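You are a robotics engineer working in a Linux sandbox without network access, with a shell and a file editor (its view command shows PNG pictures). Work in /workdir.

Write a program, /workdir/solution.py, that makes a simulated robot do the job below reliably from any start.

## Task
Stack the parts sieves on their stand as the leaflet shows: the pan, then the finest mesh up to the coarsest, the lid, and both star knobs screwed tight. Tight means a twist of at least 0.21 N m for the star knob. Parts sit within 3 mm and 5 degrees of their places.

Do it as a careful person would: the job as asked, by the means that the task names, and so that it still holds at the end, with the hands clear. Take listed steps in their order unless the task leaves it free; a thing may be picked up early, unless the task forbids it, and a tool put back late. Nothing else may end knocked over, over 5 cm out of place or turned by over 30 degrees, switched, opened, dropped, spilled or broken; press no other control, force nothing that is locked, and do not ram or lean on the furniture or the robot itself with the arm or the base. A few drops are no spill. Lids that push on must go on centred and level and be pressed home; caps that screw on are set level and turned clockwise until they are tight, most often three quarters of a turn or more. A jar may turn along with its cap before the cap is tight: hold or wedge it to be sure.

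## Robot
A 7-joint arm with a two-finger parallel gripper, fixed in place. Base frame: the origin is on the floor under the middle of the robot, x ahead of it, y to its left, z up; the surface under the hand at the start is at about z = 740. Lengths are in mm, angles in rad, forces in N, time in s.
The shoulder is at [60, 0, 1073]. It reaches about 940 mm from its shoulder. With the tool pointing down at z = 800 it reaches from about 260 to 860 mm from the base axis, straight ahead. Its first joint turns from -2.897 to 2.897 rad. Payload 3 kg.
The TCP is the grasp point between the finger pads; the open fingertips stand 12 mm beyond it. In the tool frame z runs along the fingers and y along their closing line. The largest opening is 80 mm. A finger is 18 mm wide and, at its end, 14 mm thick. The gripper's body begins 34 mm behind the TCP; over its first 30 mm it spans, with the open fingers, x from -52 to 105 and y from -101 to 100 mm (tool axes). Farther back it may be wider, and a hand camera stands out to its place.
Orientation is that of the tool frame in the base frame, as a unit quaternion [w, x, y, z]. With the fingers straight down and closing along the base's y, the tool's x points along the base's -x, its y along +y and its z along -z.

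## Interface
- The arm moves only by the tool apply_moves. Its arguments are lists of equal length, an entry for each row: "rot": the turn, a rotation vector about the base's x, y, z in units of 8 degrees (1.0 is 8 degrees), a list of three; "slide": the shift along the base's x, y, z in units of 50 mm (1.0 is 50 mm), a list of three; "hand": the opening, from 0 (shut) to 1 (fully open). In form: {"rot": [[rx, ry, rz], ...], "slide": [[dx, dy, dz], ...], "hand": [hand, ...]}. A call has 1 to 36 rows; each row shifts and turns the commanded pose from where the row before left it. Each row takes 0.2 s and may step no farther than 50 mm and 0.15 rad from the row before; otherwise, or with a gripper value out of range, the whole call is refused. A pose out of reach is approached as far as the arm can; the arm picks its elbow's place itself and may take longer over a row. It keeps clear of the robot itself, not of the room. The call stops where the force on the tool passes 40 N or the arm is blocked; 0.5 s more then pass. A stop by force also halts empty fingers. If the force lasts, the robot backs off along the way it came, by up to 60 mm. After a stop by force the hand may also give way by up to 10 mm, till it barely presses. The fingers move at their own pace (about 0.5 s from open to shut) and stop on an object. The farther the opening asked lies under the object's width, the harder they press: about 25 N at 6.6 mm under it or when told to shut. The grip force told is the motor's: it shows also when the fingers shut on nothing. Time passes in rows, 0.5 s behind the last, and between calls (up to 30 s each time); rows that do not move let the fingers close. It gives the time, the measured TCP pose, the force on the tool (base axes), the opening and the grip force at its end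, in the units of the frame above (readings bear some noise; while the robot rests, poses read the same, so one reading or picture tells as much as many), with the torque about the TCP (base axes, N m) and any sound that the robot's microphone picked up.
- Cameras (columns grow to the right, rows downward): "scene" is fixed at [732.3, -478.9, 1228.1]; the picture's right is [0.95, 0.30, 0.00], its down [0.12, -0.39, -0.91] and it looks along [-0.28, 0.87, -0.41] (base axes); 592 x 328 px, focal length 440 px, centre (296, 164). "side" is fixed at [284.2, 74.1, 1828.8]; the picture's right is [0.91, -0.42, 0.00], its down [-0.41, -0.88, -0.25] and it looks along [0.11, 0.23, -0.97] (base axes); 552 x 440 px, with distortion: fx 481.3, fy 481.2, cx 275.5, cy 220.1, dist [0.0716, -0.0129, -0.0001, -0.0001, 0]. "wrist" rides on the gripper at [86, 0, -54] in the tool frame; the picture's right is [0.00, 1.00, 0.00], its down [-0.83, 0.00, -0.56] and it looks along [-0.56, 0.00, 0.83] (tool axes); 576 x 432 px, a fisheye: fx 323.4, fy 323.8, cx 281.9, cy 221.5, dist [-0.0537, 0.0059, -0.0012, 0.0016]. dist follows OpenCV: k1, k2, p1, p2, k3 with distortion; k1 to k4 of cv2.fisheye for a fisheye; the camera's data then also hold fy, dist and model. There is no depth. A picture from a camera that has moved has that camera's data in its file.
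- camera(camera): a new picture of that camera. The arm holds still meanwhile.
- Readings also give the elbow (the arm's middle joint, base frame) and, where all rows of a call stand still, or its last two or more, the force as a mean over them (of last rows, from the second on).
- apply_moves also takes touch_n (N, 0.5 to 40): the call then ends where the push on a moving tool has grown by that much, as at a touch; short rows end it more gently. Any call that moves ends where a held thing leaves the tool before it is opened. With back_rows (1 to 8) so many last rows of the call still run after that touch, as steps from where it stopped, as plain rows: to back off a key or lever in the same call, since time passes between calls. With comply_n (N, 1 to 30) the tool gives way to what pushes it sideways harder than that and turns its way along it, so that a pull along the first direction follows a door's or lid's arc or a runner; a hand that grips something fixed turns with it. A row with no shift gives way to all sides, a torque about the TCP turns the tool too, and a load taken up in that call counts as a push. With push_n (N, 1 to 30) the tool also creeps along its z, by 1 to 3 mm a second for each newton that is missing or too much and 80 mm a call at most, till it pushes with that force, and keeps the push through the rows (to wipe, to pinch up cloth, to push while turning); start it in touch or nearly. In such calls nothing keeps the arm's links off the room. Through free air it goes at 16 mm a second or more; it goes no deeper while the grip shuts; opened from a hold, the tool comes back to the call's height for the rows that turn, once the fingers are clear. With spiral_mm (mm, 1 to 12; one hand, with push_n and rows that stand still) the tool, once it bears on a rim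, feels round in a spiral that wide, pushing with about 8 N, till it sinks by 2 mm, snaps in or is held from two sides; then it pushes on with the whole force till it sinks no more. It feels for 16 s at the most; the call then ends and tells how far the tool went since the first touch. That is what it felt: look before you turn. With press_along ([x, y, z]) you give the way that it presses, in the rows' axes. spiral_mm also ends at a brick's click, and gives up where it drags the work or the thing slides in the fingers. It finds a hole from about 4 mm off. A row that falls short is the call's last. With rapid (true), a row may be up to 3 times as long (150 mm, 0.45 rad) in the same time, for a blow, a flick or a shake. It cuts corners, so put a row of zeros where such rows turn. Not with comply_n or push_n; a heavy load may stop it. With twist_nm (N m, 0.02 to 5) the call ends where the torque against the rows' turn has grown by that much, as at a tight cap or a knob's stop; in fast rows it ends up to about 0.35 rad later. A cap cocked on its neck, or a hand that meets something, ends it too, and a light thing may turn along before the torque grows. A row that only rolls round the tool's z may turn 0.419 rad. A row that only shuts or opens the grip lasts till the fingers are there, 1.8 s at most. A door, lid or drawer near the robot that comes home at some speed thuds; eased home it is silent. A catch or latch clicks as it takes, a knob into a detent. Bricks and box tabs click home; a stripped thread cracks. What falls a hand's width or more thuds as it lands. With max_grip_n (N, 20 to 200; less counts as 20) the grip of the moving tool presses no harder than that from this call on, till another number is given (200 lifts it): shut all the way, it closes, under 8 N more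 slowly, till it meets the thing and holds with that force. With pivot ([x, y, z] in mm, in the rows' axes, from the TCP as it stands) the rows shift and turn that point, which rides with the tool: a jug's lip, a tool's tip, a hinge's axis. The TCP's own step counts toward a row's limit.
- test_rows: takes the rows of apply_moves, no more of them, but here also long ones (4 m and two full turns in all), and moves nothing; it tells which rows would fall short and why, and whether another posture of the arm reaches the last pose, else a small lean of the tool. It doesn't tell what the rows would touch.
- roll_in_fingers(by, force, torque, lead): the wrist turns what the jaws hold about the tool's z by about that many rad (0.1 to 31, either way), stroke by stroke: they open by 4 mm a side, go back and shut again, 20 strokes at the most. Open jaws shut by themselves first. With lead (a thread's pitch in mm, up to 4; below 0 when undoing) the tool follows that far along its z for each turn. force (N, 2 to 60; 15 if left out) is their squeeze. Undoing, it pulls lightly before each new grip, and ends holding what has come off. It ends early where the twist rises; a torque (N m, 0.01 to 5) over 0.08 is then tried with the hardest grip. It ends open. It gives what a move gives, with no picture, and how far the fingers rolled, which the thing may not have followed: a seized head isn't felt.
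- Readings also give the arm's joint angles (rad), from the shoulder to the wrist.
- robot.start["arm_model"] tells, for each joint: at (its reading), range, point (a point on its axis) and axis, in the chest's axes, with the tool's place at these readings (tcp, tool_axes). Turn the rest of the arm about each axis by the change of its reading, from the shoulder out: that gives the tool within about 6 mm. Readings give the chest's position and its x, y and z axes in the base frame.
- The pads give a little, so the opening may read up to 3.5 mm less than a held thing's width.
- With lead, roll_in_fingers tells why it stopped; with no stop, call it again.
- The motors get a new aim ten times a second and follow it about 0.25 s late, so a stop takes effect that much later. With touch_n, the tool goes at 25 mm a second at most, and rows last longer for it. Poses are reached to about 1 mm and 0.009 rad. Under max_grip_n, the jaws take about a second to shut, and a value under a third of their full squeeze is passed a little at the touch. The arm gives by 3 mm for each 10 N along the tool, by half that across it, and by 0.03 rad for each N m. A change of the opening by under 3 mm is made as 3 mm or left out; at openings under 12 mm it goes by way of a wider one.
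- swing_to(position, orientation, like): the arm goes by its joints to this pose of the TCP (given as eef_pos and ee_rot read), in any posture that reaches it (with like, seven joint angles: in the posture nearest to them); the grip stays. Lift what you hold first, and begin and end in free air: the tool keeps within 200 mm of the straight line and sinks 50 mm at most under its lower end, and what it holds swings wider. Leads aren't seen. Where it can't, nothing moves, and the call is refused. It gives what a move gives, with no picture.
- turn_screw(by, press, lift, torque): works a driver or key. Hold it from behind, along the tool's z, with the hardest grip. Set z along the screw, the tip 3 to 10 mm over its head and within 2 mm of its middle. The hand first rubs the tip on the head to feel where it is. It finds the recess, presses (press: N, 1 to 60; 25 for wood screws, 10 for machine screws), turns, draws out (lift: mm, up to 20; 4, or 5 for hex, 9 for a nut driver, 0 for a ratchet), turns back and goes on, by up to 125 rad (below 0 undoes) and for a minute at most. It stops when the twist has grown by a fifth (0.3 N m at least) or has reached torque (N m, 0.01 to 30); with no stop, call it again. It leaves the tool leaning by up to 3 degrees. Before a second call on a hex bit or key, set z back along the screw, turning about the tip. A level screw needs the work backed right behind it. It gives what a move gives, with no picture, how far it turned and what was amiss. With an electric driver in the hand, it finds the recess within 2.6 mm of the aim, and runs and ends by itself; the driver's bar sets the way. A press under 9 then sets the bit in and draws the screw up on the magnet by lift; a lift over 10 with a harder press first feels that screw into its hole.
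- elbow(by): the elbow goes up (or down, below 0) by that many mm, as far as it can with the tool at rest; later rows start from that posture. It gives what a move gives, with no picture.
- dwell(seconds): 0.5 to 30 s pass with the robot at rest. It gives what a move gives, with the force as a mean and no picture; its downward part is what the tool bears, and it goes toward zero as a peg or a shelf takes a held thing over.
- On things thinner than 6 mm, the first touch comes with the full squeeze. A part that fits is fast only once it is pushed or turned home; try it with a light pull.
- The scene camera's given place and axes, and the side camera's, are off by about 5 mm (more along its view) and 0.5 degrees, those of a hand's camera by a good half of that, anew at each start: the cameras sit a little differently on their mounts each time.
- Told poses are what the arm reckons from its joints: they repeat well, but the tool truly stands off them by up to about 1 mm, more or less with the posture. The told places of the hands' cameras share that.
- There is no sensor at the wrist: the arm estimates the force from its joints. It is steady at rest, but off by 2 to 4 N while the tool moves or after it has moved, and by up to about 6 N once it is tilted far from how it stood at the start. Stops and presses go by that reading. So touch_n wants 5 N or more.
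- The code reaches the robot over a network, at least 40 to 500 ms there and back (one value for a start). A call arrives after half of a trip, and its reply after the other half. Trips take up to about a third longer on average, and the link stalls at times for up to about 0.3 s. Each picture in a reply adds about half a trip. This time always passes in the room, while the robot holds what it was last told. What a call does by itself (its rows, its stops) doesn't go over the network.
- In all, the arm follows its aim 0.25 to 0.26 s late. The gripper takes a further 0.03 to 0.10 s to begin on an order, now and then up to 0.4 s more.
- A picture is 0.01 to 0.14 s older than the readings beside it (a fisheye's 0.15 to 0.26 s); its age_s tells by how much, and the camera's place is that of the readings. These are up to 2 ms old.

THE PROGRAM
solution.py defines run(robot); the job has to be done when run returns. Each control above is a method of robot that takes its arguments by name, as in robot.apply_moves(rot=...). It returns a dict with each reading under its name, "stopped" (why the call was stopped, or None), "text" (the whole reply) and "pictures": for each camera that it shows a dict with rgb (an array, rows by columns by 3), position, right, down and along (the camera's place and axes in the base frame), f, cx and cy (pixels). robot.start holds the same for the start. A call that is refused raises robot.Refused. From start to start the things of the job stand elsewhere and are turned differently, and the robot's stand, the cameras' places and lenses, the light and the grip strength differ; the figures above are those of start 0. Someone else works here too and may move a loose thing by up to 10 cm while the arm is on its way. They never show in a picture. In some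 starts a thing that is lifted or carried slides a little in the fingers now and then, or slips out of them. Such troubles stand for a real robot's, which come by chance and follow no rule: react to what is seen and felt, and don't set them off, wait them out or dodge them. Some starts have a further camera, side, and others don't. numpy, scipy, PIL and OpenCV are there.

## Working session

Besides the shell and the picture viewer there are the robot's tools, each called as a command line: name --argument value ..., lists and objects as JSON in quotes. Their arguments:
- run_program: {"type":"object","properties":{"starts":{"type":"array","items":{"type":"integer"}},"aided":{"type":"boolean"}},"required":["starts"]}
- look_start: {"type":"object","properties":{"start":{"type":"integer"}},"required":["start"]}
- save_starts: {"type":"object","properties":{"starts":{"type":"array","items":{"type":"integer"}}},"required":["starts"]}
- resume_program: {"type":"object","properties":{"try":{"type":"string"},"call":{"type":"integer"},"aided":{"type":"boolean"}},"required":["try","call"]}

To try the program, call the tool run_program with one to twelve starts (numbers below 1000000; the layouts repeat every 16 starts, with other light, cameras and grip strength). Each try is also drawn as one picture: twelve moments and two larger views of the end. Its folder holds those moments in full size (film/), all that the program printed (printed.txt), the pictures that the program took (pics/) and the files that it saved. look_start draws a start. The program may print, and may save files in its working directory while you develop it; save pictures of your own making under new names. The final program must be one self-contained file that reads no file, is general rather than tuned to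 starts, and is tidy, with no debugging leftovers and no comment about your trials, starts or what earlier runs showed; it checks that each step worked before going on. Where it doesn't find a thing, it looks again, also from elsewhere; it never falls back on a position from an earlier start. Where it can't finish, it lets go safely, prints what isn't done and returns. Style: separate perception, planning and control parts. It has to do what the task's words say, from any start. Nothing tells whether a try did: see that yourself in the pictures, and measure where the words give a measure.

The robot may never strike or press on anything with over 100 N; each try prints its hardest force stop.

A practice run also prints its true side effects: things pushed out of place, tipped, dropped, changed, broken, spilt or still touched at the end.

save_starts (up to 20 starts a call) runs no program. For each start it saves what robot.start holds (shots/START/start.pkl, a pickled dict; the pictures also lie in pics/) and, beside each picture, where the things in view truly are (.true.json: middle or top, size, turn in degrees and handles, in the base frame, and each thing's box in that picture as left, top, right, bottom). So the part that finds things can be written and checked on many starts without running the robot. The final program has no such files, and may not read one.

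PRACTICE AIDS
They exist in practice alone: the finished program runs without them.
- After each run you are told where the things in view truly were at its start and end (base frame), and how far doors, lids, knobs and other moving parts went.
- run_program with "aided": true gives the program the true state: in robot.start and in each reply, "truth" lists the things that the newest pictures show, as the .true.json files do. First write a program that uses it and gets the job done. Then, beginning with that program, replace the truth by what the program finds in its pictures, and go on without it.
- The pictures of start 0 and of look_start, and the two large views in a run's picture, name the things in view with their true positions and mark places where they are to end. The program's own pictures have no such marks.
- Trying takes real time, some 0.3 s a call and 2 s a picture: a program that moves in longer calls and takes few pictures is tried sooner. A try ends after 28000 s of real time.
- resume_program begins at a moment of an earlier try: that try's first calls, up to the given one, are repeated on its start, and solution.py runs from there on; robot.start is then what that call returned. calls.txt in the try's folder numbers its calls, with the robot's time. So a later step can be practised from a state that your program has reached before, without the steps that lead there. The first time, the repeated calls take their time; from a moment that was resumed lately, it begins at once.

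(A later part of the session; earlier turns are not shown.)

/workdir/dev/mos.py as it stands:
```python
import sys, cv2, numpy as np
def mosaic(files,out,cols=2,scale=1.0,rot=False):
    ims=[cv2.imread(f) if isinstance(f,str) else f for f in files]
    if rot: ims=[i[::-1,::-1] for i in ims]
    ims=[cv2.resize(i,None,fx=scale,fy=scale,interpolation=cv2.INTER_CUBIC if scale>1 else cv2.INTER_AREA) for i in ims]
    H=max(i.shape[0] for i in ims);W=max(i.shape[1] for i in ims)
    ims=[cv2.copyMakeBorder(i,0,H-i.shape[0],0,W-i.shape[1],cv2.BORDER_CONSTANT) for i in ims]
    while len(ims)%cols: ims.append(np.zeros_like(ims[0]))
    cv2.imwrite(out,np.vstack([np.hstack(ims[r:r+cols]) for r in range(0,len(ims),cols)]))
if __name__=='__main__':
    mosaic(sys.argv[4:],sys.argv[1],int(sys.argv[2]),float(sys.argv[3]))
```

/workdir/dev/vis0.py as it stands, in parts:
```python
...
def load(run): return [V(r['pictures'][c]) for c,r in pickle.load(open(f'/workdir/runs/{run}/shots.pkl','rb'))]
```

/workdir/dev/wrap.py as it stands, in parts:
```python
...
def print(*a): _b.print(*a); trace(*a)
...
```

```bash
cd /workdir; cat src/e_job.py; cat dev/wrap.py; cat dev/tools.py; cat dev/ex15.py
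```

```text
# ======================================================================================================
# The job
# ======================================================================================================

ATTEMPTS = 10
HOVER = 70.0
TIGHT = 0.35  # N m


class Job:
    def __init__(self, robot):
        self.arm, self.world = Arm(robot), World()
        self.held = None  # the pose in the tool frame of the part in the fingers
        self.tight = []

    # ---- moving

    def room(self, name=None):
        if self.held is None:
            return Room(self.world.bodies(), self.arm.opening)
        return Room(self.world.bodies(name), self.arm.gap, Body(KINDS[name].shape, self.held))

    def travel(self, goals, name=None, back=0.0):
        """Goes to the first of the goals that has a clear way, or to `back` mm before it. Gives that goal, if any."""
        room = self.room(name)
        for goal in itertools.islice(goals, 12):
            near = goal @ frame(-back * UP)
            stops = () if self.held is None else stops_round_stand(self.world, near, self.held)
            route = next(routes(self.arm.aim, near, room, stops), None) if room.round_all(near) > 3 else None
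            if route and self.arm.can_move(*route, goal):
                self.arm.move(*route)
                return goal
        return None

    def back_off(self):
        """Lets go and draws the hand out along the fingers."""
        self.held = None
        self.arm.set_fingers(min(max(self.arm.opening, self.arm.gap + 16), WIDEST))
        self.arm.move(self.arm.aim @ frame(-HOVER * UP), pace=SLOW)

    # ---- looking

    def overview(self, angle, radius=620):
        target = SHOULDER * (1, 1, 0) + radius * level(angle) + TABLE * UP
        self.travel([viewpoint(self.arm.mount, target, 480, angle, radians(15))])
        return self.arm.look()

    def calibrate(self, stand, views):
        """Fits the stand and the camera's seat on the hand together. Tells whether they agree."""
        found = fit([Body(STAND, stand)], views, RESTING, (), WIDE + FINE, MOUNT)
        note('calibrate', found)
        if found.support > SURE:
            self.arm.mount = inv(views[0].hand.pose) @ views[0].pose
            self.world.move_stand(found.pose)
        return found.support > SURE

    def survey(self):
        """Finds the stand, calibrates the camera on it and notes where the other things are."""
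        arm, world = self.arm, self.world
        for angle in bearing(arm.pose[:3, 3]) + radians([0, -35, 35, -70, 70]):
            found = search_table(KINDS['stand'], [self.overview(angle)], [])
            if found.support > LIKELY:
                middle = bearing(found.pose[:3, 3])
                views = [self.overview(middle + turn) for turn in radians([-28, 28, 0])]
                if self.calibrate(found.pose, views):
                    break
        else:
            raise Setback('the stand was not found')
        leaflet = search_leaflet(world.poses['stand'], views, world.bodies())
        if leaflet.support > LIKELY:
            world.poses['leaflet'] = leaflet.pose
        close = []
        for turn in radians([-80, 0, 90, 170]):
            self.travel([tool_at(world.poses['stand'][:3, 3] + 260 * UP - 40 * level(middle), middle + turn)])
            close.append(arm.look())
        for view in views + close:
            view.pose = view.hand.pose @ arm.mount
        self.calibrate(world.poses['stand'], views + close)
        for name in PARTS:
            found = search_table(KINDS[name], views, world.bodies())
            note('survey', name, found)
            if found.support > LIKELY:
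                world.poses[name] = found.pose
                world.free_spots.append(found.pose[:3, 3])

    def search(self, name):
        """Looks for a part round its last place, then all over the table."""
        world = self.world
        last = world.poses.pop(name, world.poses['stand'])[:3, 3]
        views = []
        for turn in radians([-12, 12, -40, 40, -70, 70]):
            views.append(self.overview(bearing(last) + turn))
            found = search_table(KINDS[name], views, world.bodies())
            note('search', name, found)
            if len(views) > 1 and found.support > LIKELY:
                world.poses[name] = found.pose
                return
        raise Setback('it was not found')

    def see_held(self, name, view):
        """Measures how the part sits in the fingers."""
        part = Body(KINDS[name].shape, view.hand.pose @ self.held)
        found = track([part], [view], IN_HAND, self.world.bodies(name))
        note('held', name, found._replace(pose=inv(part.pose) @ found.pose))
        self.world.poses[name] = found.pose
        if found.support < LIKELY or abs(self.arm.gap - KINDS[name].width) > 3:
            raise Setback('it is not in the fingers as it should be')
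        self.held = inv(view.hand.pose) @ found.pose

    # ---- handling

    def pick(self, name):
        arm, world = self.arm, self.world
        arm.opening = opening_for(name)
        for _ in range(3):
            before = world.poses[name]
            grasp = self.travel(grasps(world, name), back=HOVER)
            if grasp is None:
                raise Setback('no grasp has room')
            if not world.see_part(name, [arm.look()]):
                raise Setback('it is not where it was')
            grasp = world.poses[name] @ inv(before) @ grasp
            if norm((grasp @ frame(-HOVER * UP) - arm.pose)[:3, 3]) < 6 and self.room().round_hand(grasp) > -100:
                break
        arm.move(grasp @ frame(-HOVER * UP), grasp @ frame(-35 * UP), pace=SLOW)
        if arm.move(grasp, pace=CREEP, touch_n=8):
            raise Setback('the fingers met something')
        arm.set_fingers(0)
        if abs(arm.gap - KINDS[name].width) > 3:
            raise Setback('the fingers missed it')
        self.held = inv(grasp) @ world.poses[name]
        tops = [cloud(*world.body(other))[:, 2].max() for other in PARTS
                if other in world.poses and other not in (name, *world.stacked)]
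        arm.shift(max(20, max(tops, default=0) + 13 - world.poses[name][2, 3]) * UP, pace=SLOW)
        self.see_held(name, arm.look())

    def seat_for(self, name):
        if name not in KNOBS:
            return seat_of(self.world, name)
        taken = [self.world.poses[knob] for knob in KNOBS if knob in self.world.stacked]
        tips = [tip for tip in rod_tips(self.world) if all(norm((tip - knob)[:2, 3]) > 20 for knob in taken)]
        return min(tips, key=lambda tip: norm((tip - self.world.poses[name])[:2, 3]))

    def line_up(self, name):
        """Looks at the held part and the stand, and gives the tool pose that seats the part."""
        view = self.arm.look()
        self.see_held(name, view)
        if not self.world.see_stand([view]):
            raise Setback('the stand is not where it was')
        return min(spun(self.seat_for(name), self.held, name), key=lambda tool: norm(turn_between(tool, self.arm.pose)))

    def carry(self, name):
        """Brings the held part over its place. Tells whether there was a way."""
        lift = 45 if name == 'lid' else 20
        room = self.room(name)
        goals = (nudged(tool, lift * UP) for tool in spun(self.seat_for(name), self.held, name) if room.round_hand(tool) > 1)
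        return self.travel(goals, name) is not None

    def seat(self, name):
        """Lowers the held ring or lid into its place."""
        arm = self.arm
        for attempt in range(4):
            tool = self.line_up(name)
            arm.adjust(nudged(tool, (arm.pose[2, 3] - tool[2, 3]) * UP))
            arm.shift((tool[2, 3] - 4 - arm.pose[2, 3]) * UP, pace=CREEP, touch_n=7)
            note('depth', arm.pose[:3, 3] - tool[:3, 3])
            self.see_held(name, arm.look())
            if self.in_place(name):
                return
            arm.shift((tool[2, 3] + (45 if name == 'lid' else 20) - arm.pose[2, 3]) * UP, pace=SLOW)
        raise Setback('it does not go in')

    def start_thread(self, name):
        """Sets the held knob on its rod and turns it until a pull shows that the thread has caught."""
        arm = self.arm
        for attempt in range(4):
            tool = self.line_up(name)
            arm.adjust(nudged(tool, (arm.pose[2, 3] - tool[2, 3]) * UP))
            above = arm.aim
            if arm.shift((tool[2, 3] - 6 - arm.pose[2, 3]) * UP, pace=CREEP, touch_n=5):
                note('depth', arm.pose[:3, 3] - tool[:3, 3])
                axis = (arm.aim @ self.held)[:3, 3]
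                arm.follow([nudged(arm.aim, rotvec=-turn * UP, about=axis) for turn in np.arange(1, 30) * 0.14],
                           push_n=5, twist_nm=0.2)
                arm.aim = arm.pose
                if arm.shift(6 * UP, pace=1.5, touch_n=6):
                    return
            arm.move(nudged(arm.aim, (above[2, 3] - arm.aim[2, 3]) * UP), above)
        raise Setback('its thread does not catch')

    def in_place(self, name):
        pose = self.world.poses[name]
        offset = (pose - self.seat_for(name))[:3, 3]
        note('offset', name, offset, np.degrees(tilt(pose)))
        if name in KNOBS:
            return norm(offset[:2]) < 3 and -12 < offset[2] < 2 and tilt(pose) < 0.2
        return norm(offset[:2]) < 2.8 and abs(offset[2]) < 3 and tilt(pose) < radians(2)

    def screw(self, name, turns):
        """Turns a knob on its rod. Tells whether it became tight."""
        arm, world = self.arm, self.world
        arm.opening = opening_for(name)
        tip = min(rod_tips(world), key=lambda tip: norm((tip - world.poses[name])[:3, 3]))[:3, 3]
        grip = tool_at((*tip[:2], world.poses[name][2, 3] + 15), bearing(tip) + np.pi / 2)
        if norm((grip - arm.pose)[:2, 3]) > 10 and self.travel([grip], back=40) is None:
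            raise Setback('there is no way to it')
        arm.move(grip @ frame(-40 * UP), grip, pace=SLOW)
        before = arm.pose[2, 3]
        tight = arm.roll(turns, TIGHT)
        world.poses[name] = nudged(world.poses[name], (arm.pose[2, 3] - before) * UP)
        arm.shift(40 * UP, pace=SLOW)
        return tight

    def install(self, name):
        arm, world = self.arm, self.world
        lost = name not in world.poses
        for _ in range(ATTEMPTS):
            try:
                if lost:
                    self.search(name)
                self.pick(name)
                if not self.carry(name):
                    raise Setback('there is no way to its place')
                self.start_thread(name) if name in KNOBS else self.seat(name)
                world.poses[name] = arm.pose @ self.held
                self.back_off()
                view = arm.look()
                world.see_stand([view])
                if world.see_part(name, [view]) and self.in_place(name):
                    world.stacked.append(name)
                    return
                raise Setback('it does not sit in its place')
            except Setback as setback:
                print(f'{name}: {setback}')
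                self.back_off()
                lost = True
        raise Setback(f'the {name} could not be put in its place')

    def work(self):
        self.survey()
        for name in PARTS:
            self.install(name)
            if name == KNOBS[0]:
                self.screw(name, 3.3)
        for name in (*KNOBS[::-1], *KNOBS[::-1]):
            for _ in range(3):
                if self.screw(name, 4.5):
                    break
        self.overview(bearing(self.world.poses['stand'][:3, 3]))


def run(robot):
    job = Job(robot)
    try:
        job.work()
    except Setback as setback:
        print(f'Not done: {setback}.')


import time as _time, pickle as _pickle, builtins as _b
_out = open('trace.txt', 'w')
_t0 = _time.time()
def trace(*a): _b.print('%4.0f' % (_time.time() - _t0), *a, file=_out, flush=True)
def print(*a): _b.print(*a); trace(*a)
np.set_printoptions(suppress=True, precision=2, linewidth=200)
def note(*a):
    trace('   ', *[('%.2f/%d' % x[1:] + (' p %s yaw %.1f tilt %s' % (x.pose[:3, 3], np.degrees(heading(x.pose[:3, 0])), np.degrees(x.pose[:2, 2])) if x.pose is not None else '')) if isinstance(x, Fit) else x for x in a])
class _Spy:
    def __init__(s, robot):
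        s._r = robot; s.start = robot.start; s.Refused = robot.Refused; s.log = [('start', {}, robot.start)]
    def __getattr__(s, name):
        def call(**kw):
            r = getattr(s._r, name)(**kw); s.log.append((name, kw, r))
            n = len(s.log) - 1
            if name == 'camera': trace('#%d pic %d' % (n, sum(x[0] == 'camera' for x in s.log) - 1), *[(t['name'][:9], t['centre'][:2], t['foot_top_z'][0], t['yaw'], t['tilt']) for t in r.get('truth', []) if norm(np.subtract(t['centre'], r['pictures']['wrist']['position'])) < 190])
            elif name == 'test_rows': trace('#%d test %s' % (n, r['text'][:160].replace('\n', ' '))) if 'would fall short' in r else 0
            else: trace('#%d %s %s %s -> t %.1f %s F %s M %s gap %.1f/%.0f %s' % (n, name[:5], len(kw.get('rot', [])), {k: v for k, v in kw.items() if k not in ('rot', 'slide', 'hand')} or '', r['clock'], r['eef_pos'], r['ft_force'], r['moment'], r['finger_gap'], r['grasp_force'], (r['stopped'] or '')[:70]), [x[:150] for x in r['text'].split('\n') if x.split(':')[0] in ('fingers rolled', 'strokes') or 'sound' in x or 'heard' in x or 'reach' in x or 'spiral' in x] or '')
            return r
        return call
_run = run
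def run(robot):
    spy = _Spy(robot)
    try: _run(spy)
    finally: _pickle.dump(spy.log, open('log.pkl', 'wb'))
import sys, json, glob, pickle, types, cv2, numpy as np
sys.path.insert(0,'/workdir/dev')
from mos import mosaic
np.set_printoptions(suppress=True,linewidth=200,precision=2)
def source(): return ''.join(open(f).read() for f in sorted(glob.glob('/workdir/src/[a-z]_*.py')))
S=types.ModuleType('S'); exec(compile(source(),'/workdir/tmp/sol.py','exec'),S.__dict__); open('/workdir/tmp/sol.py','w').write(source())
def leaf_pose(c,yaw):
    p=S.upright([0,0,0],np.radians(yaw))@S.frame(rotvec=[-S.LEAFLET_LEAN,0,0]); 
    return p
def true_body(t):
    n=t['name']; c=t['centre']; y=np.radians(t['yaw']); z=t['foot_top_z'][0]
    if 'leaflet' in n: return None
    sh=S.STAND if 'stand' in n else S.LID if 'lid' in n else S.KNOB if 'knob' in n else S.ring_shape(n.split()[0].replace('grey','pale')) if ('sieve' in n or 'pan' in n) else None
    return sh and S.Body(sh,S.upright([c[0],c[1],z],y))
def pixel_rays(pic):
    h,w=pic['rgb'].shape[:2]; uv=np.stack(np.meshgrid(np.arange(w),np.arange(h)),-1).reshape(-1,2).astype(float)
    q=(uv-[pic['cx'],pic['cy']])/[pic['f'],pic.get('fy',pic['f'])]
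    if pic.get('model')=='fisheye':
        k=pic['dist']; rd=np.hypot(*q.T)+1e-9; t=rd.copy()
        for _ in range(8): t=rd/(1+t*t*(k[0]+t*t*(k[1]+t*t*(k[2]+t*t*k[3]))))
        d=np.c_[q*(np.sin(t)/rd)[:,None],np.cos(t)]
    else: d=np.c_[q,np.ones(len(q))]; d/=np.linalg.norm(d,axis=1,keepdims=True)
    return d
def tool_pose(r):
    q=r['ee_rot']; return S.frame(r['eef_pos'],S.Rotation.from_quat([*q[1:],q[0]]).as_rotvec())
def cam_pose(pic):
    p=np.eye(4); u,_,vt=np.linalg.svd(np.array([pic['right'],pic['down'],pic['along']]).T); p[:3,:3]=u@vt; p[:3,3]=pic['position']; return p
def render(pic,bodies,cam=None):
    cam=cam_pose(pic) if cam is None else cam; d=pixel_rays(pic)@cam[:3,:3].T
    best=np.full(len(d),np.inf); lab=np.full(len(d),-1); names=[]
    for bi,b in enumerate(bodies):
        I=np.linalg.inv(b.pose); o=S.place(I,cam[:3,3]); r=d@I[:3,:3].T
        for s in b.shape:
            t=s.hit(o,r); m=t<best; best[m]=t[m]; lab[m]=len(names); names.append((bi,s.colour))
    return lab.reshape(pic['rgb'].shape[:2]),names
def contour(pic,lab,zoom=2):
    im=cv2.resize(pic['rgb'][...,::-1].copy(),None,fx=zoom,fy=zoom,interpolation=cv2.INTER_CUBIC); L=cv2.resize(lab.astype(np.int16),None,fx=zoom,fy=zoom,interpolation=cv2.INTER_NEAREST)
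    e=(L!=np.roll(L,1,0))|(L!=np.roll(L,1,1)); im[e]=(255,255,0); return im
def start_truth(n):
    T={}
    for f in glob.glob(f'/workdir/shots/{n}/pics/*.true.json'):
        t=json.load(open(f)); t=t if isinstance(t,list) else t.get('things',t)
        for x in t: T[(x['name'],tuple(x['centre']))]=x
    return list(T.values())
def mkview(c,r,mount=np.eye(4)):
    a=r.get('arm',r); v=S.View(r['pictures'][c],S.Body(S.hand_shape(a['finger_gap']),tool_pose(a)),mount); v.pic=r['pictures'][c]; v.truth=r.get('truth'); v.arm=a; return v
def views_of(run,mount=np.eye(4)): return [mkview(c,r,mount) for c,r in pickle.load(open(f'/workdir/runs/{run}/shots.pkl','rb')) if c=='wrist']
def draw(v,group,others=(),reach=1,zoom=2,box=None):
    im=cv2.resize(v.pic['rgb'][...,::-1].copy(),None,fx=zoom,fy=zoom,interpolation=cv2.INTER_CUBIC)
    e=S.match_edges(v,group,others,reach); uv=v.project(e.points); err=S.misfit(e,e.points)
    for p,t,f,c,r in zip(uv,e.targets,e.found,e.coloured,err):
        q=tuple(int(round(x)) for x in (p+.5)*zoom-.5)
        col=((0,255,0) if c else (255,255,0)) if f and abs(r)<1.5 else ((0,0,255) if c else (255,0,255))
        cv2.circle(im,q,1 if zoom<3 else 2,col,-1)
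    if box is not None and len(uv):
        c=((uv.min(0)+uv.max(0))/2*zoom).astype(int); M=np.float32([[1,0,box-c[0]],[0,1,box-c[1]]]); im=cv2.warpAffine(im,M,(2*box,2*box))
    return im
def pp(p): return 'p %s yaw %.1f tilt %s'%(p[:3,3],np.degrees(S.heading(p[:3,0])),np.degrees(p[:2,2]))
def classes(v):
    cols=np.array([(0,0,255),(0,255,0),(0,255,255),(255,0,0),(200,200,200),(40,70,110),(0,128,255)],float)
    im=v.layers[...,3:10]@cols; k=v.layers[...,10:11]; return (im*(1-k)+k*np.array([255,0,255])).astype(np.uint8)
_s=pickle.load(open('/workdir/shots/0/start.pkl','rb')); CAM_IN_TOOL=np.linalg.inv(tool_pose(_s))@cam_pose(_s['pictures']['wrist'])
def mkview(c,r,mount=np.eye(4)):
    pic=r['pictures'][c]; a=r.get('arm',r); tool=cam_pose(pic)@np.linalg.inv(CAM_IN_TOOL)
    v=S.View(pic,S.Body(S.hand_shape(a.get('finger_gap',80)),tool),mount); v.pic=pic; v.truth=r.get('truth'); v.arm=a; return v
NOMINAL=CAM_IN_TOOL.copy(); NOMINAL[:3,3]=(86,0,-54)
def mkview(c,r,mount=None):
    pic=r['pictures'][c]; a=r.get('arm',r)
    tool=tool_pose(a) if 'ee_rot' in a else S.frame([1.5,.15,-.35])@cam_pose(pic)@np.linalg.inv(NOMINAL)
    v=S.View(pic,S.Body(S.hand_shape(a.get('finger_gap',80)),tool),NOMINAL if mount is None else mount); v.pic=pic; v.truth=r.get('truth'); v.arm=a; return v
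def views_of(run,mount=None): return [mkview(c,r,mount) for c,r in pickle.load(open(f'/workdir/runs/{run}/shots.pkl','rb')) if c=='wrist']
def mount_of(v): return np.linalg.inv(v.hand.pose)@v.pose
def pm(m): d=np.linalg.inv(NOMINAL)@m; return '%s %s'%(d[:3,3],S.Rotation.from_matrix(d[:3,:3]).as_rotvec()*100)

def log_of(run): return pickle.load(open(f'/workdir/runs/{run}/log.pkl','rb'))
def log_views(run,mount=None):
    out=[]; L=log_of(run)
    pic=L[0][2]['pictures']['wrist']; m0=np.linalg.inv(tool_pose(L[0][2]))@cam_pose(pic)
    for i,(n,kw,r) in enumerate(L):
        if 'eef_pos' in r: arm=r
        if n=='camera':
            r['arm']=arm; v=mkview('wrist',r,m0 if mount is None else mount); v.call=i; out.append(v)
    return out
def all_truth(vs):
    T={}
    for v in vs:
        for t in v.truth or []: T[(t['name'],tuple(t['centre']))]=t
    return list(T.values())
def classes(v):
    cols=np.array([(0,0,255),(0,255,0),(0,255,255),(255,0,0),(0,128,255),(40,70,110),(255,255,255),(90,0,90)],float)
    return (v.layers[...,3:11]@cols).astype(np.uint8)
SURVEYS=['017_start%d'%i for i in (0,2,4,5,6,7)]+['018_start%d'%i for i in (1,8,9,10,11,12,13,14,15)]

S.note=lambda *a:None
def calibrated(run):
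    vs=log_views(run); T=all_truth(vs[:8]); st=[true_body(t) for t in T if 'stand' in t['name']][:1]
    k=[i for i,v in enumerate(vs) if abs(v.hand.pose[2,3]-1000)<3][3]
    f=S.fit(st,vs[k-6:k+1],S.RESTING,(),S.WIDE+S.FINE,S.MOUNT); m=mount_of(vs[k])
    for v in vs: v.pose=v.hand.pose@m
    return vs,f.pose


def run(robot):
    arm = Arm.__new__(Arm); arm.robot, arm.reading = robot, robot.start; arm.aim, arm.opening = arm.pose, 44
    def truth(xy):
        r = robot.camera(camera='wrist')
        trace([(t['name'][:9], t['centre'], t['yaw'], t['tilt']) for t in r['truth'] if t['name'][:4] in ('star', 'blue') or 'stand' in t['name']])
        return min((t for t in r['truth'] if 'knob' in t['name']), key=lambda t: norm(np.subtract(t['centre'][:2], xy)))
    def spin(angle, rate, **kw):
        n = int(np.ceil(abs(angle) / rate)); a = arm.aim
        return arm.follow([nudged(a, rotvec=angle * k / n * UP) for k in range(1, n + 1)], **kw)
    def roll(): return split(arm.aim)[3]
    def goto(xy):
        arm.move(tool_at((*arm.aim[:2, 3], 985), bearing(arm.aim[:3, 3]) + roll())); 
        p = np.array([*xy, 985.]); arm.move(tool_at(p, bearing(p) + radians(170))); t = truth(xy)
        yaw = bearing(p) + radians(165); yaw += wrap(radians(t['yaw']) - yaw, np.pi / 3)
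        p[2] = t['foot_top_z'][0] + 15; arm.move(tool_at(p + 30 * UP, yaw), tool_at(p, yaw), pace=SLOW)
    def regrip(drop):
        arm.set_fingers(42); back = (radians(196) - roll()) // (np.pi / 3) * np.pi / 3
        spin(back, 0.41); arm.shift(-drop * UP); arm.set_fingers(0)
    A, B = (489.3, 351.7), (381.0, 461.0)
    goto(B); arm.set_fingers(0)
    for k in range(5):
        trace('FAST', spin(radians(-104) - roll(), 0.41, twist_nm=0.2), np.degrees(roll())); regrip(1.04)
    arm.set_fingers(44); goto(A); arm.set_fingers(0)
    trace('FAST', spin(radians(-104) - roll(), 0.41, twist_nm=0.2)); arm.set_fingers(44)
    for xy, step, top in ((B, 0.3, 0.25), (A, 0.3, 0.45), (B, 0.1, 0.45), (A, 0.05, 0.45)):
        goto(xy); arm.set_fingers(0); total = 0; m0 = arm.reading['moment'][2]; trace('KNOB', xy, m0)
        while total < 10:
            if roll() < radians(-90): regrip(1)
            spin(-step, 0.15); total += step; m = arm.reading['moment'][2]; trace('STEP %.2f %.2f' % (total, m))
            if m - m0 > top: break
        arm.set_fingers(44)
    robot.dwell(seconds=30)
    for xy in (B, A):
        goto(xy); arm.set_fingers(0); a = roll(); trace('PROOF', spin(-1.5, 0.05, twist_nm=0.35), np.degrees(a - roll())); arm.set_fingers(44)
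    goto(B)
```

```bash
cd /workdir; ls runs/021_start1 runs/020_start1; cut -c1-230 runs/020_start1/trace.txt | sed -n '1,75p'; echo ...; cut -c1-330 runs/020_start1/trace.txt | tail -n 95
```

```text
runs/020_start1:
calls.txt
film
film.png
log.pkl
pics
printed.txt
solution.py
trace.txt

runs/021_start1:
calls.txt
film
film.png
log.pkl
pics
printed.txt
solution.py
trace.txt
      #1 test every row is in reach
      #2 apply 10  -> t 2.8 [474.8, 373.3, 1124.1] F [-0.8, -0.8, 0.4] M [0.2, 0.0, -0.08] gap 80.1/0  
      #3 pic 0
      #4 test every row is in reach
      #5 apply 7  -> t 6.4 [588.3, 180.2, 1123.9] F [-1.8, -1.8, -0.1] M [0.13, -0.14, -0.08] gap 80.1/0  
      #6 pic 1
      #7 test every row is in reach
      #8 apply 14  -> t 10.6 [205.0, 539.3, 1123.7] F [-0.9, 1.2, 1.6] M [-0.02, -0.04, 0.04] gap 80.1/0  
      #9 pic 2
      #10 test every row is in reach
      #11 apply 8  -> t 13.4 [441.6, 407.7, 1123.9] F [-1.1, -0.3, 0.5] M [0.0, -0.03, 0.06] gap 80.1/0  
      #12 pic 3
    calibrate 0.88/333 p [436.85 406.8  740.  ] yaw 135.0 tilt [0. 0.]
      #13 test every row is in reach
      #14 apply 15  -> t 18.8 [409.8, 376.8, 1000.9] F [-1.1, -0.3, 1.4] M [0.09, 0.02, 0.0] gap 80.1/0  
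      #15 pic 4
      #16 test every row is in reach
      #17 apply 12  -> t 22.4 [409.7, 377.6, 1001.2] F [-1.9, 0.1, 0.0] M [0.06, -0.13, -0.01] gap 80.1/0  
      #18 pic 5
      #19 test every row is in reach
      #20 apply 14  -> t 26.4 [409.4, 376.9, 1000.9] F [0.0, -1.0, -1.5] M [0.06, -0.03, 0.01] gap 80.1/0  
      #21 pic 6
      #22 test every row is in reach
      #23 apply 12  -> t 30.0 [409.6, 376.8, 1001.1] F [-0.6, -0.8, -0.1] M [0.06, 0.03, -0.04] gap 80.1/0  
      #24 pic 7
    calibrate 0.91/891 p [435.17 406.61 740.  ] yaw -45.0 tilt [0. 0.]
    survey pan 0.78/150 p [699.18 252.15 740.  ] yaw 0.0 tilt [0. 0.]
    survey fine sieve 0.88/137 p [ 81.39 692.04 740.  ] yaw 0.0 tilt [0. 0.]
    survey medium sieve 0.81/181 p [584.42 139.33 740.  ] yaw 0.0 tilt [0. 0.]
    survey coarse sieve 0.88/181 p [236.77 488.35 740.  ] yaw 0.0 tilt [0. 0.]
    survey lid 0.74/195 p [330.8  660.67 740.  ] yaw 137.0 tilt [0. 0.]
    survey first knob 0.73/185 p [546.58 443.53 740.  ] yaw 45.4 tilt [0. 0.]
    survey second knob 0.71/185 p [615.74 372.88 740.  ] yaw 45.6 tilt [0. 0.]
      #25 test every row is in reach
      #26 apply 21  -> t 39.9 [646.7, 265.0, 841.0] F [-1.0, -0.3, -1.1] M [-0.05, -0.06, -0.06] gap 29.7/0  
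      #27 pic 8 ('grey catc', [699.0, 252.0], 740.0, 146.0, 0) ('green med', [584.0, 139.0], 740.0, -167.0, 0)
    see pan 0.91/160 p [699.42 252.15 740.  ] yaw 0.0 tilt [0. 0.]
      #28 apply 5  -> t 42.1 [647.4, 266.6, 804.6] F [0.4, -0.6, 0.5] M [0.15, 0.17, -0.02] gap 29.7/0  
      #29 apply 10 {'touch_n': 8} -> t 44.8 [647.9, 267.0, 770.1] F [-2.3, 0.2, 2.0] M [0.05, -0.2, -0.04] gap 29.7/0  
      #30 apply 1  -> t 45.9 [648.0, 267.0, 770.4] F [-2.2, 0.0, 2.7] M [0.05, -0.28, -0.06] gap 4.2/45  
      #31 apply 5  -> t 47.5 [647.8, 266.8, 825.5] F [-1.2, -0.8, 0.4] M [0.08, 0.04, -0.03] gap 4.2/45  
      #32 pic 9 ('grey catc', [699.0, 253.0], 794.0, 147.0, 1) ('green med', [584.0, 139.0], 740.0, -167.0, 0)
    held pan 0.87/117 p [-0.23  0.26 -0.16] yaw 0.0 tilt [ 0.52 -0.41]
      #33 test every row is in reach
      #34 apply 22  -> t 53.7 [394.2, 372.2, 803.0] F [-0.7, -0.5, -0.3] M [0.07, 0.11, -0.02] gap 4.2/45  
      #35 pic 10 ('grey catc', [435.0, 406.0], 773.0, -159.0, 0) ('sieve sta', [435.0, 407.0], 740.0, -45.0, 0)
    held pan 0.89/130 p [-0.11  0.13 -0.12] yaw 0.0 tilt [ 0.23 -0.15]
      #36 apply 2  -> t 55.6 [393.9, 372.1, 803.5] F [-1.3, 0.2, -0.3] M [-0.09, -0.03, 0.06] gap 4.2/45  
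      #37 apply 8 {'touch_n': 7} -> t 57.9 [393.6, 372.1, 783.9] F [-0.8, 1.7, -0.1] M [-0.1, -0.08, -0.11] gap 4.2/45 stopped in row 8: the force on the tool changed by as much as was aske 
    depth [0.18 0.06 0.74]
      #38 pic 11 ('grey catc', [434.0, 407.0], 754.0, -158.0, 0) ('sieve sta', [435.0, 407.0], 740.0, -45.0, 0)
    held pan 0.90/133 p [0.07 0.11 0.04] yaw 0.0 tilt [-0.09 -0.19]
    offset pan [-0.24  0.54  0.67] 0.29114150011156653
      #39 apply 1  -> t 59.5 [393.6, 372.1, 783.9] F [-0.9, 1.8, -0.9] M [-0.08, -0.12, -0.13] gap 20.2/0  
      #40 apply 6  -> t 61.3 [392.9, 371.4, 854.3] F [-1.5, -0.4, -1.0] M [-0.03, -0.09, -0.11] gap 20.2/0  
      #41 pic 12 ('grey catc', [434.0, 407.0], 754.0, -158.0, 0) ('sieve sta', [435.0, 407.0], 740.0, -45.0, 0)
    see pan 0.92/174 p [434.41 407.4  754.03] yaw 55.1 tilt [ 0.06 -0.43]
    offset pan [0.01 0.93 0.33] 0.4339897078158781
      #42 test every row is in reach
      #43 apply 18  -> t 66.5 [42.8, 653.0, 840.0] F [-0.9, -1.1, 1.7] M [0.15, -0.07, -0.04] gap 30.2/0  
      #44 pic 13 ('yellow fi', [81.0, 692.0], 740.0, -40.0, 0)
    see fine sieve 0.90/171 p [ 81.54 692.62 740.  ] yaw 0.0 tilt [0. 0.]
      #45 apply 5  -> t 68.8 [43.1, 654.4, 804.6] F [0.7, -0.3, 1.8] M [0.06, 0.15, -0.03] gap 30.2/0  
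      #46 apply 10 {'touch_n': 8} -> t 71.4 [43.4, 654.7, 769.4] F [-1.7, -0.7, 0.9] M [0.07, -0.02, -0.05] gap 30.2/0  
      #47 apply 1  -> t 72.5 [42.9, 654.7, 769.6] F [-1.4, -0.9, -0.1] M [0.09, -0.01, -0.08] gap 3.6/45  
      #48 apply 5  -> t 74.2 [43.7, 654.3, 824.9] F [-1.4, -0.6, 1.3] M [-0.05, 0.02, -0.07] gap 3.6/45  
      #49 pic 14 ('yellow fi', [81.0, 692.0], 795.0, -39.0, 0)
    held fine sieve 0.87/129 p [-0.47  0.01  0.44] yaw -0.0 tilt [0.38 0.36]
      #50 test every row is in reach
      #51 apply 20  -> t 80.7 [393.2, 371.1, 834.8] F [-1.3, -1.4, 0.0] M [0.04, -0.07, -0.01] gap 3.6/45  
      #52 pic 15 ('grey catc', [434.0, 407.0], 754.0, -158.0, 0) ('yellow fi', [434.0, 406.0], 805.0, -44.0, 0) ('sieve sta', [435.0, 407.0], 740.0, -45.0, 0)
    held fine sieve 0.88/127 p [-0.1  -0.05  0.2 ] yaw 0.0 tilt [ 0.15 -0.09]
      #53 apply 2  -> t 82.7 [393.5, 372.2, 834.5] F [-1.5, -1.4, -0.3] M [0.04, -0.22, 0.07] gap 3.6/45  
      #54 apply 7 {'touch_n': 7} -> t 84.8 [394.3, 372.5, 815.5] F [-0.5, -1.1, 1.2] M [0.06, 0.19, -0.1] gap 3.6/44 stopped in row 7: the force on the tool changed by as much as was aske 
    depth [0.71 0.77 0.97]
...
      #101 test every row is in reach
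      #102 apply 13  -> t 156.6 [435.9, 407.6, 956.8] F [0.3, -0.5, -0.8] M [0.01, 0.16, 0.0] gap 21.3/45  
      #103 pic 30 ('red coars', [434.0, 408.0], 850.0, 43.0, 0) ('blue siev', [435.0, 407.0], 924.0, -45.0, 1)
    held lid 0.93/203 p [0.07 0.05 0.02] yaw -0.0 tilt [-0.    0.01]
      #104 apply 2  -> t 158.8 [435.7, 407.9, 956.7] F [0.4, -0.5, -0.7] M [0.02, 0.16, -0.01] gap 21.3/45  
      #105 apply 14 {'touch_n': 7} -> t 162.2 [435.6, 407.8, 913.7] F [-1.1, -0.5, -0.3] M [0.11, -0.02, -0.07] gap 21.3/44 stopped in row 14: the force on the tool changed by as much as was ask 
    depth [-0.05  0.34  1.05]
      #106 pic 31 ('yellow fi', [435.0, 407.0], 786.0, -44.0, 0) ('green med', [435.0, 408.0], 818.0, -91.0, 0) ('red coars', [434.0, 408.0], 850.0, 43.0, 0) ('blue siev', [435.0, 407.0], 882.0, -45.0, 0) ('sieve sta', [435.0, 407.0], 740.0, -45.0, 0)
    held lid 0.90/208 p [ 0.01 -0.12  0.05] yaw -0.2 tilt [0.11 0.36]
    offset lid [0.24 0.83 1.09] 1.1792175026012606
      #107 apply 1  -> t 163.9 [435.6, 407.7, 913.7] F [-1.3, -0.6, -1.1] M [0.1, -0.14, -0.1] gap 37.2/0  
      #108 apply 6  -> t 165.8 [435.4, 407.8, 984.1] F [-1.1, -0.1, 1.4] M [0.06, -0.11, -0.11] gap 37.2/0  
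      #109 pic 32 ('red coars', [436.0, 407.0], 850.0, 43.0, 0) ('blue siev', [436.0, 407.0], 882.0, -45.0, 0)
    see lid 0.92/191 p [436.21 406.65 882.65] yaw 135.2 tilt [-0.11 -0.47]
    offset lid [0.9  0.38 0.95] 0.48151939759221063
      #110 test every row is in reach
      #111 apply 31  -> t 174.6 [555.3, 453.2, 827.9] F [-2.0, 0.1, -0.2] M [0.03, -0.17, 0.06] gap 46.2/0  
      #112 pic 33 ('star knob', [616.0, 373.0], 740.0, -15.0, 0) ('star knob', [547.0, 443.0], 740.0, 165.0, 0) ('leaflet', [719.0, 534.0], 740.0, -52.0, 0)
    see first knob 0.66/92 p [546.35 443.08 740.  ] yaw 43.1 tilt [0. 0.]
      #113 apply 5  -> t 176.7 [550.6, 447.7, 792.8] F [-1.9, 0.0, -0.4] M [-0.08, -0.17, -0.01] gap 46.2/0  
      #114 apply 10 {'touch_n': 8} -> t 179.4 [546.7, 443.4, 758.5] F [-2.2, 0.5, 0.5] M [-0.16, -0.2, 0.02] gap 46.2/0  
      #115 apply 1  -> t 181.0 [546.7, 443.4, 758.7] F [-2.3, 0.5, 0.5] M [-0.14, -0.23, 0.02] gap 28.3/45  
      #116 apply 4  -> t 182.4 [546.0, 443.2, 789.7] F [-1.6, 0.0, 0.2] M [-0.02, -0.17, -0.05] gap 28.3/45  
      #117 pic 34 ('star knob', [616.0, 373.0], 740.0, -15.0, 0) ('star knob', [546.0, 444.0], 771.0, 165.0, 0) ('leaflet', [719.0, 534.0], 740.0, -52.0, 0)
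    held first knob 0.76/106 p [0.27 0.22 0.75] yaw 1.4 tilt [-1.11  0.28]
      #118 test every row is in reach
      #119 apply 8  -> t 185.4 [490.5, 351.2, 947.3] F [-1.5, 0.0, -1.3] M [-0.06, -0.06, -0.03] gap 28.3/45  
      #120 pic 35 ('red coars', [436.0, 407.0], 850.0, 43.0, 0) ('blue siev', [436.0, 407.0], 882.0, -45.0, 0) ('star knob', [490.0, 351.0], 928.0, 165.0, 1)
    held first knob 0.78/129 p [ 0.21 -0.05  0.14] yaw -1.0 tilt [0.18 0.11]
      #121 apply 3  -> t 187.9 [488.9, 352.3, 947.7] F [-1.3, 0.9, -1.0] M [-0.21, -0.14, -0.05] gap 28.3/45  
      #122 apply 8 {'touch_n': 5} -> t 190.0 [489.3, 351.9, 927.2] F [-2.2, -0.3, -0.6] M [-0.12, -0.24, 0.11] gap 28.3/45 stopped in row 7: the force on the tool changed by as much as was aske 
    depth [ 0.04  0.74 -0.37]
      #123 apply 29 {'push_n': 5, 'twist_nm': 0.2} -> t 196.5 [489.8, 351.8, 926.4] F [1.0, 0.7, 4.1] M [-0.14, 0.17, -0.03] gap 28.3/45  
      #124 apply 5 {'touch_n': 6} -> t 198.1 [489.8, 351.7, 926.4] F [1.8, 1.0, 0.3] M [-0.08, 0.11, -0.03] gap 28.3/45 stopped in row 4: the force on the tool changed by as much as was aske 
      #125 apply 1  -> t 199.5 [489.7, 351.7, 926.4] F [-1.4, -0.5, 0.3] M [-0.05, 0.09, -0.03] gap 44.2/0  
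      #126 apply 6  -> t 201.4 [476.1, 355.9, 995.0] F [-0.7, -0.9, -0.3] M [0.0, -0.05, -0.08] gap 44.2/0  
      #127 pic 36 ('red coars', [436.0, 407.0], 850.0, 43.0, 0) ('blue siev', [436.0, 407.0], 882.0, -45.0, 0) ('star knob', [489.0, 352.0], 908.0, -77.0, 0)
    see first knob 0.81/95 p [489.43 351.58 907.19] yaw 163.0 tilt [ 2.1  -1.23]
    offset first knob [ 0.25  0.25 -2.31] 2.433199425361654
      #128 test every row is in reach
      #129 apply 23  -> t 207.7 [487.0, 351.9, 962.3] F [-0.6, 0.0, 0.2] M [-0.05, 0.0, -0.05] gap 44.2/0  
      #130 apply 5  -> t 209.3 [489.1, 351.3, 922.3] F [-0.9, -0.4, 1.1] M [-0.03, -0.03, -0.04] gap 44.2/0  
      #131 roll_ 0 {'by': 20.734511513692635, 'force': 20, 'torque': 0.35, 'lead': 1.25} -> t 273.8 [489.2, 352.1, 919.5] F [-1.4, 0.2, 0.1] M [-0.07, -0.09, -0.07] gap 44.5/0  ['fingers rolled: 19.024', 'strokes: 7']
      #132 apply 4  -> t 275.3 [488.9, 351.5, 958.7] F [-0.5, 1.0, 0.5] M [-0.16, 0.05, -0.1] gap 44.5/0  
      #133 test every row is in reach
      #134 apply 20  -> t 280.3 [624.2, 381.2, 827.1] F [-0.9, -1.6, -0.8] M [0.07, -0.18, -0.07] gap 44.5/0  
      #135 pic 37 ('yellow fi', [435.0, 407.0], 786.0, -44.0, 0) ('green med', [435.0, 407.0], 818.0, -91.0, 0) ('red coars', [436.0, 406.0], 850.0, 43.0, 0) ('blue siev', [436.0, 407.0], 882.0, -45.0, 0) ('star knob', [616.0, 373.0], 740.0, -15.0, 0) ('star knob', [489.0, 352.0], 904.0, -88.0, 0) ('sieve sta', [435.0, 406.0], 7
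    see second knob 0.82/92 p [616.01 372.24 740.  ] yaw 43.6 tilt [0. 0.]
      #136 apply 5  -> t 282.6 [620.3, 376.4, 792.8] F [-1.9, -0.2, 0.9] M [0.09, -0.13, 0.04] gap 44.5/0  
      #137 apply 10 {'touch_n': 8} -> t 285.3 [615.7, 371.8, 758.1] F [-0.9, 0.2, 0.4] M [-0.08, -0.1, 0.02] gap 44.5/0  
      #138 apply 1  -> t 286.8 [615.7, 371.8, 758.2] F [-0.9, 0.2, 0.4] M [-0.07, -0.1, -0.02] gap 28.3/45  
      #139 apply 3  -> t 288.1 [615.6, 371.5, 778.5] F [-1.3, 0.4, -1.9] M [-0.08, -0.06, 0.02] gap 28.3/45  
      #140 pic 38 ('grey catc', [435.0, 407.0], 754.0, -158.0, 0) ('yellow fi', [435.0, 407.0], 786.0, -44.0, 0) ('green med', [435.0, 407.0], 818.0, -91.0, 0) ('red coars', [436.0, 406.0], 850.0, 43.0, 0) ('blue siev', [436.0, 407.0], 882.0, -45.0, 0) ('star knob', [616.0, 372.0], 760.0, -15.0, 0) ('star knob', [489.0, 352.0], 
    held second knob 0.83/111 p [ 1.91 -0.32 -0.07] yaw -1.1 tilt [ 1.33 -0.66]
      #141 test every row is in reach
      #142 apply 36  -> t 297.1 [381.2, 460.8, 948.0] F [-2.5, -0.6, 0.7] M [0.04, -0.27, -0.15] gap 28.3/44  
      #143 pic 39 ('red coars', [436.0, 406.0], 850.0, 43.0, 0) ('blue siev', [436.0, 407.0], 882.0, -45.0, 0) ('star knob', [380.0, 460.0], 929.0, 177.0, 2)
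    held second knob 0.69/113 p [-0.26 -0.1   0.22] yaw 1.8 tilt [0.25 0.81]
      #144 apply 2  -> t 299.5 [382.1, 462.4, 947.7] F [-1.9, 0.8, 0.8] M [0.0, 0.02, -0.1] gap 28.3/45  
      #145 apply 8 {'touch_n': 5} -> t 301.6 [381.6, 462.2, 926.4] F [-5.5, -3.8, -1.0] M [0.14, -0.1, -0.22] gap 28.3/45 stopped in row 7: the force on the tool changed by as much as was aske 
    depth [-0.9   0.   -1.85]
      #146 apply 29 {'push_n': 5, 'twist_nm': 0.2} -> t 303.4 [381.9, 461.8, 926.3] F [-1.4, -0.2, -1.0] M [0.04, 0.01, -0.09] gap 28.3/45 stopped in row 4: the torque grew by the amount asked; the commanded p 
      #147 apply 5 {'touch_n': 6} -> t 304.8 [381.9, 461.8, 926.3] F [-1.1, 0.0, -1.9] M [0.03, 0.02, -0.07] gap 28.3/45 stopped in row 4: the force on the tool changed by as much as was aske 
      #148 apply 1  -> t 305.8 [381.9, 461.8, 926.3] F [-0.7, 0.3, -0.5] M [0.0, -0.04, -0.14] gap 44.2/0  
      #149 apply 6  -> t 307.7 [373.0, 456.4, 995.8] F [-1.6, -0.4, -0.5] M [-0.02, -0.11, -0.18] gap 44.2/0  
      #150 pic 40 ('blue siev', [436.0, 407.0], 882.0, -45.0, 0) ('star knob', [381.0, 461.0], 908.0, 151.0, 0)
    see second knob 0.84/92 p [379.61 460.84 905.24] yaw -148.4 tilt [-1.41 -1.5 ]
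    offset second knob [-1.37 -0.21 -4.26] 2.06090786399545
      #151 apply 15  -> t 312.4 [381.1, 460.8, 920.9] F [0.1, -0.9, -0.8] M [0.07, -0.01, -0.08] gap 44.2/0  
      #152 roll_ 0 {'by': 28.274333882308138, 'force': 20, 'torque': 0.35, 'lead': 1.25} -> t 376.8 [380.9, 460.9, 917.1] F [-0.1, -1.7, -0.2] M [0.19, 0.05, -0.18] gap 44.2/0  ['fingers rolled: 19.024', 'strokes: 7']
      #153 apply 4  -> t 378.2 [380.9, 460.8, 956.3] F [-1.7, -0.3, 0.7] M [-0.01, -0.08, -0.09] gap 44.2/0  
      #154 apply 30  -> t 384.9 [381.0, 460.5, 916.7] F [-0.5, -0.8, 0.1] M [0.14, 0.14, 0.02] gap 47.0/0  
      #155 roll_ 0 {'by': 28.274333882308138, 'force': 20, 'torque': 0.35, 'lead': 1.25} -> t 449.9 [381.2, 460.8, 913.5] F [-1.5, -0.6, 1.7] M [0.01, -0.02, -0.01] gap 43.7/0  ['fingers rolled: 19.024', 'strokes: 7']
      #156 apply 4  -> t 451.4 [380.8, 460.6, 953.4] F [-2.9, 1.1, 0.7] M [-0.12, -0.07, -0.15] gap 43.7/0  
      #157 apply 30  -> t 458.0 [381.4, 461.2, 913.2] F [-0.4, 0.9, 0.6] M [-0.05, 0.04, -0.06] gap 46.8/0  
      #158 roll_ 0 {'by': 28.274333882308138, 'force': 20, 'torque': 0.35, 'lead': 1.25} -> t 488.6 [380.4, 461.4, 913.5] F [-2.5, -0.6, 1.8] M [0.08, -0.08, -0.2] gap 44.8/0 the twist at the wrist rose to the torque asked for ['fingers rolled: 5.271', 'strokes: 4']
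      #159 apply 4  -> t 490.1 [380.0, 460.8, 953.4] F [-2.1, 0.5, 1.7] M [0.05, -0.17, -0.14] gap 44.8/0  
      #160 test every row is in reach
      #161 apply 9  -> t 492.7 [489.4, 351.1, 959.0] F [-1.4, -1.3, 0.7] M [0.0, -0.15, -0.21] gap 44.8/0  
      #162 apply 4  -> t 494.2 [489.4, 351.3, 918.8] F [-1.7, 0.5, -0.4] M [-0.05, -0.13, -0.07] gap 44.8/0  
      #163 roll_ 0 {'by': 28.274333882308138, 'force': 20, 'torque': 0.35, 'lead': 1.25} -> t 554.2 [489.1, 351.8, 916.1] F [-0.9, -0.3, 0.0] M [0.01, -0.01, -0.13] gap 43.4/0 the twist at the wrist rose to the torque asked for ['fingers rolled: 12.933', 'strokes: 7']
      #164 apply 4  -> t 555.7 [489.1, 351.6, 956.3] F [-1.1, 1.1, 0.6] M [-0.22, -0.19, -0.06] gap 43.4/0  
      #165 test every row is in reach
      #166 apply 6  -> t 557.7 [380.3, 460.9, 953.7] F [-0.7, -0.1, 1.1] M [0.02, -0.14, -0.06] gap 46.5/0  
      #167 apply 4  -> t 559.2 [380.9, 461.1, 913.6] F [-0.1, -2.4, 1.1] M [0.19, 0.02, 0.06] gap 46.5/0  
      #168 roll_ 0 {'by': 28.274333882308138, 'force': 20, 'torque': 0.35, 'lead': 1.25} -> t 587.4 [379.7, 461.8, 915.5] F [-0.4, -1.5, 0.2] M [0.09, 0.12, -0.04] gap 43.4/0 the twist at the wrist rose to the torque asked for ['fingers rolled: 3.386', 'strokes: 4']
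      #169 apply 4  -> t 588.9 [379.4, 462.4, 955.3] F [-1.4, -0.1, -0.5] M [0.01, -0.06, -0.07] gap 43.4/0  
      #170 test every row is in reach
      #171 apply 5  -> t 590.7 [489.1, 351.8, 956.2] F [-1.1, -0.5, -0.2] M [0.13, -0.15, -0.06] gap 46.5/0  
      #172 apply 4  -> t 592.2 [489.3, 351.7, 916.5] F [0.1, -0.4, 0.9] M [-0.04, 0.08, 0.01] gap 46.5/0  
      #173 roll_ 0 {'by': 28.274333882308138, 'force': 20, 'torque': 0.35, 'lead': 1.25} -> t 609.6 [488.0, 352.6, 916.7] F [-1.0, 0.1, 0.1] M [0.0, -0.06, 0.01] gap 45.1/0 the twist at the wrist rose to the torque asked for ['fingers rolled: 1.169', 'strokes: 2']
      #174 apply 4  -> t 611.1 [487.7, 352.3, 956.5] F [-1.5, -0.7, 0.5] M [-0.07, -0.04, 0.07] gap 45.1/0  
      #175 test every row is in reach
      #176 apply 12  -> t 614.3 [443.7, 410.3, 1126.1] F [-0.8, 0.3, 0.4] M [-0.1, -0.13, -0.02] gap 45.1/0  
      #177 pic 41
```

```bash
cd /workdir; cat > tmp/moved.py <<'E'
import sys,glob,pickle,numpy as np,os
for f in sorted(glob.glob('runs/0*/log.pkl')):
    L=pickle.load(open(f,'rb')); last={}; out=[]
    for i,(n,kw,r) in enumerate(L):
        if 'eef_pos' in r: arm=r
        if n not in('camera','start'): continue
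        for t in r.get('truth',[]) or []:
            if 'knob' in t['name']: continue
            c=np.array(t['centre']); k=t['name']
            if k in last and np.linalg.norm(c-last[k][0])>8 and abs(c[2]-last[k][0][2])<3 and arm['grasp_force']<5: out.append((k,last[k][1],i,last[k][0],c,arm['clock'],arm['eef_pos']))
            last[k]=(c,i)
    print(f,len(L),out, sorted(last) if 'start13' in f else '')
E
python3 tmp/moved.py | cut -c1-420; python3 - <<'E'
import pickle
L=pickle.load(open('/workdir/runs/020_start1/log.pkl','rb'))
print(L[3][2]['truth'][0]); print(L[-3][2]['text'][:900]); print(L[173][2]['text'])
E
```

```text
runs/017_start0/log.pkl 18 [] 
runs/017_start1/log.pkl 1 [] 
runs/017_start2/log.pkl 20 [] 
runs/017_start3/log.pkl 1 [] 
runs/017_start4/log.pkl 18 [] 
runs/017_start5/log.pkl 20 [] 
runs/017_start6/log.pkl 18 [] 
runs/017_start7/log.pkl 18 [] 
runs/018_start1/log.pkl 18 [] 
runs/018_start10/log.pkl 18 [] 
runs/018_start11/log.pkl 20 [] 
runs/018_start12/log.pkl 18 [] 
runs/018_start13/log.pkl 18 [] ['blue sieve lid', 'green medium sieve', 'grey catch pan', 'leaflet', 'red coarse sieve', 'sieve stand', 'yellow fine sieve']
runs/018_start14/log.pkl 20 [] 
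runs/018_start15/log.pkl 20 [] 
runs/018_start3/log.pkl 5 [] 
runs/018_start8/log.pkl 18 [] 
runs/018_start9/log.pkl 18 [] 
runs/019_start1/log.pkl 241 [] 
runs/020_start1/log.pkl 178 [] 
runs/021_start1/log.pkl 239 [] 
{'name': 'grey catch pan', 'centre': [699.0, 252.0, 759.0], 'size': [112.0, 112.0, 39.0], 'yaw': 146.0, 'tilt': 0, 'foot_top_z': [740.0, 779.0]}
every row is in reach
clock: 609.6
eef_pos: [488.0, 352.6, 916.7]
ee_rot: [-0.002, 0.806, -0.591, -0.001]
ft_force: [-1.0, 0.1, 0.1]
mean force: [-0.89, -0.02, 0.05]
moment: [0.0, -0.06, 0.01]
finger_gap: 45.1
grasp_force: 0.1
joint angles: [0.257, 0.258, 0.435, 2.197, -0.161, 0.712, -1.077]
elbow: [199.2, 71.9, 1359.9]
chest position: [0.0, 0.1, 1073.1]
chest axes: [[1.0, 0.0, 0.0], [0.0, 1.0, 0.0], [0.0, 0.0, 1.0]]
fingers rolled: 1.169
strokes: 2
stopped: the twist at the wrist rose to the torque asked for
```

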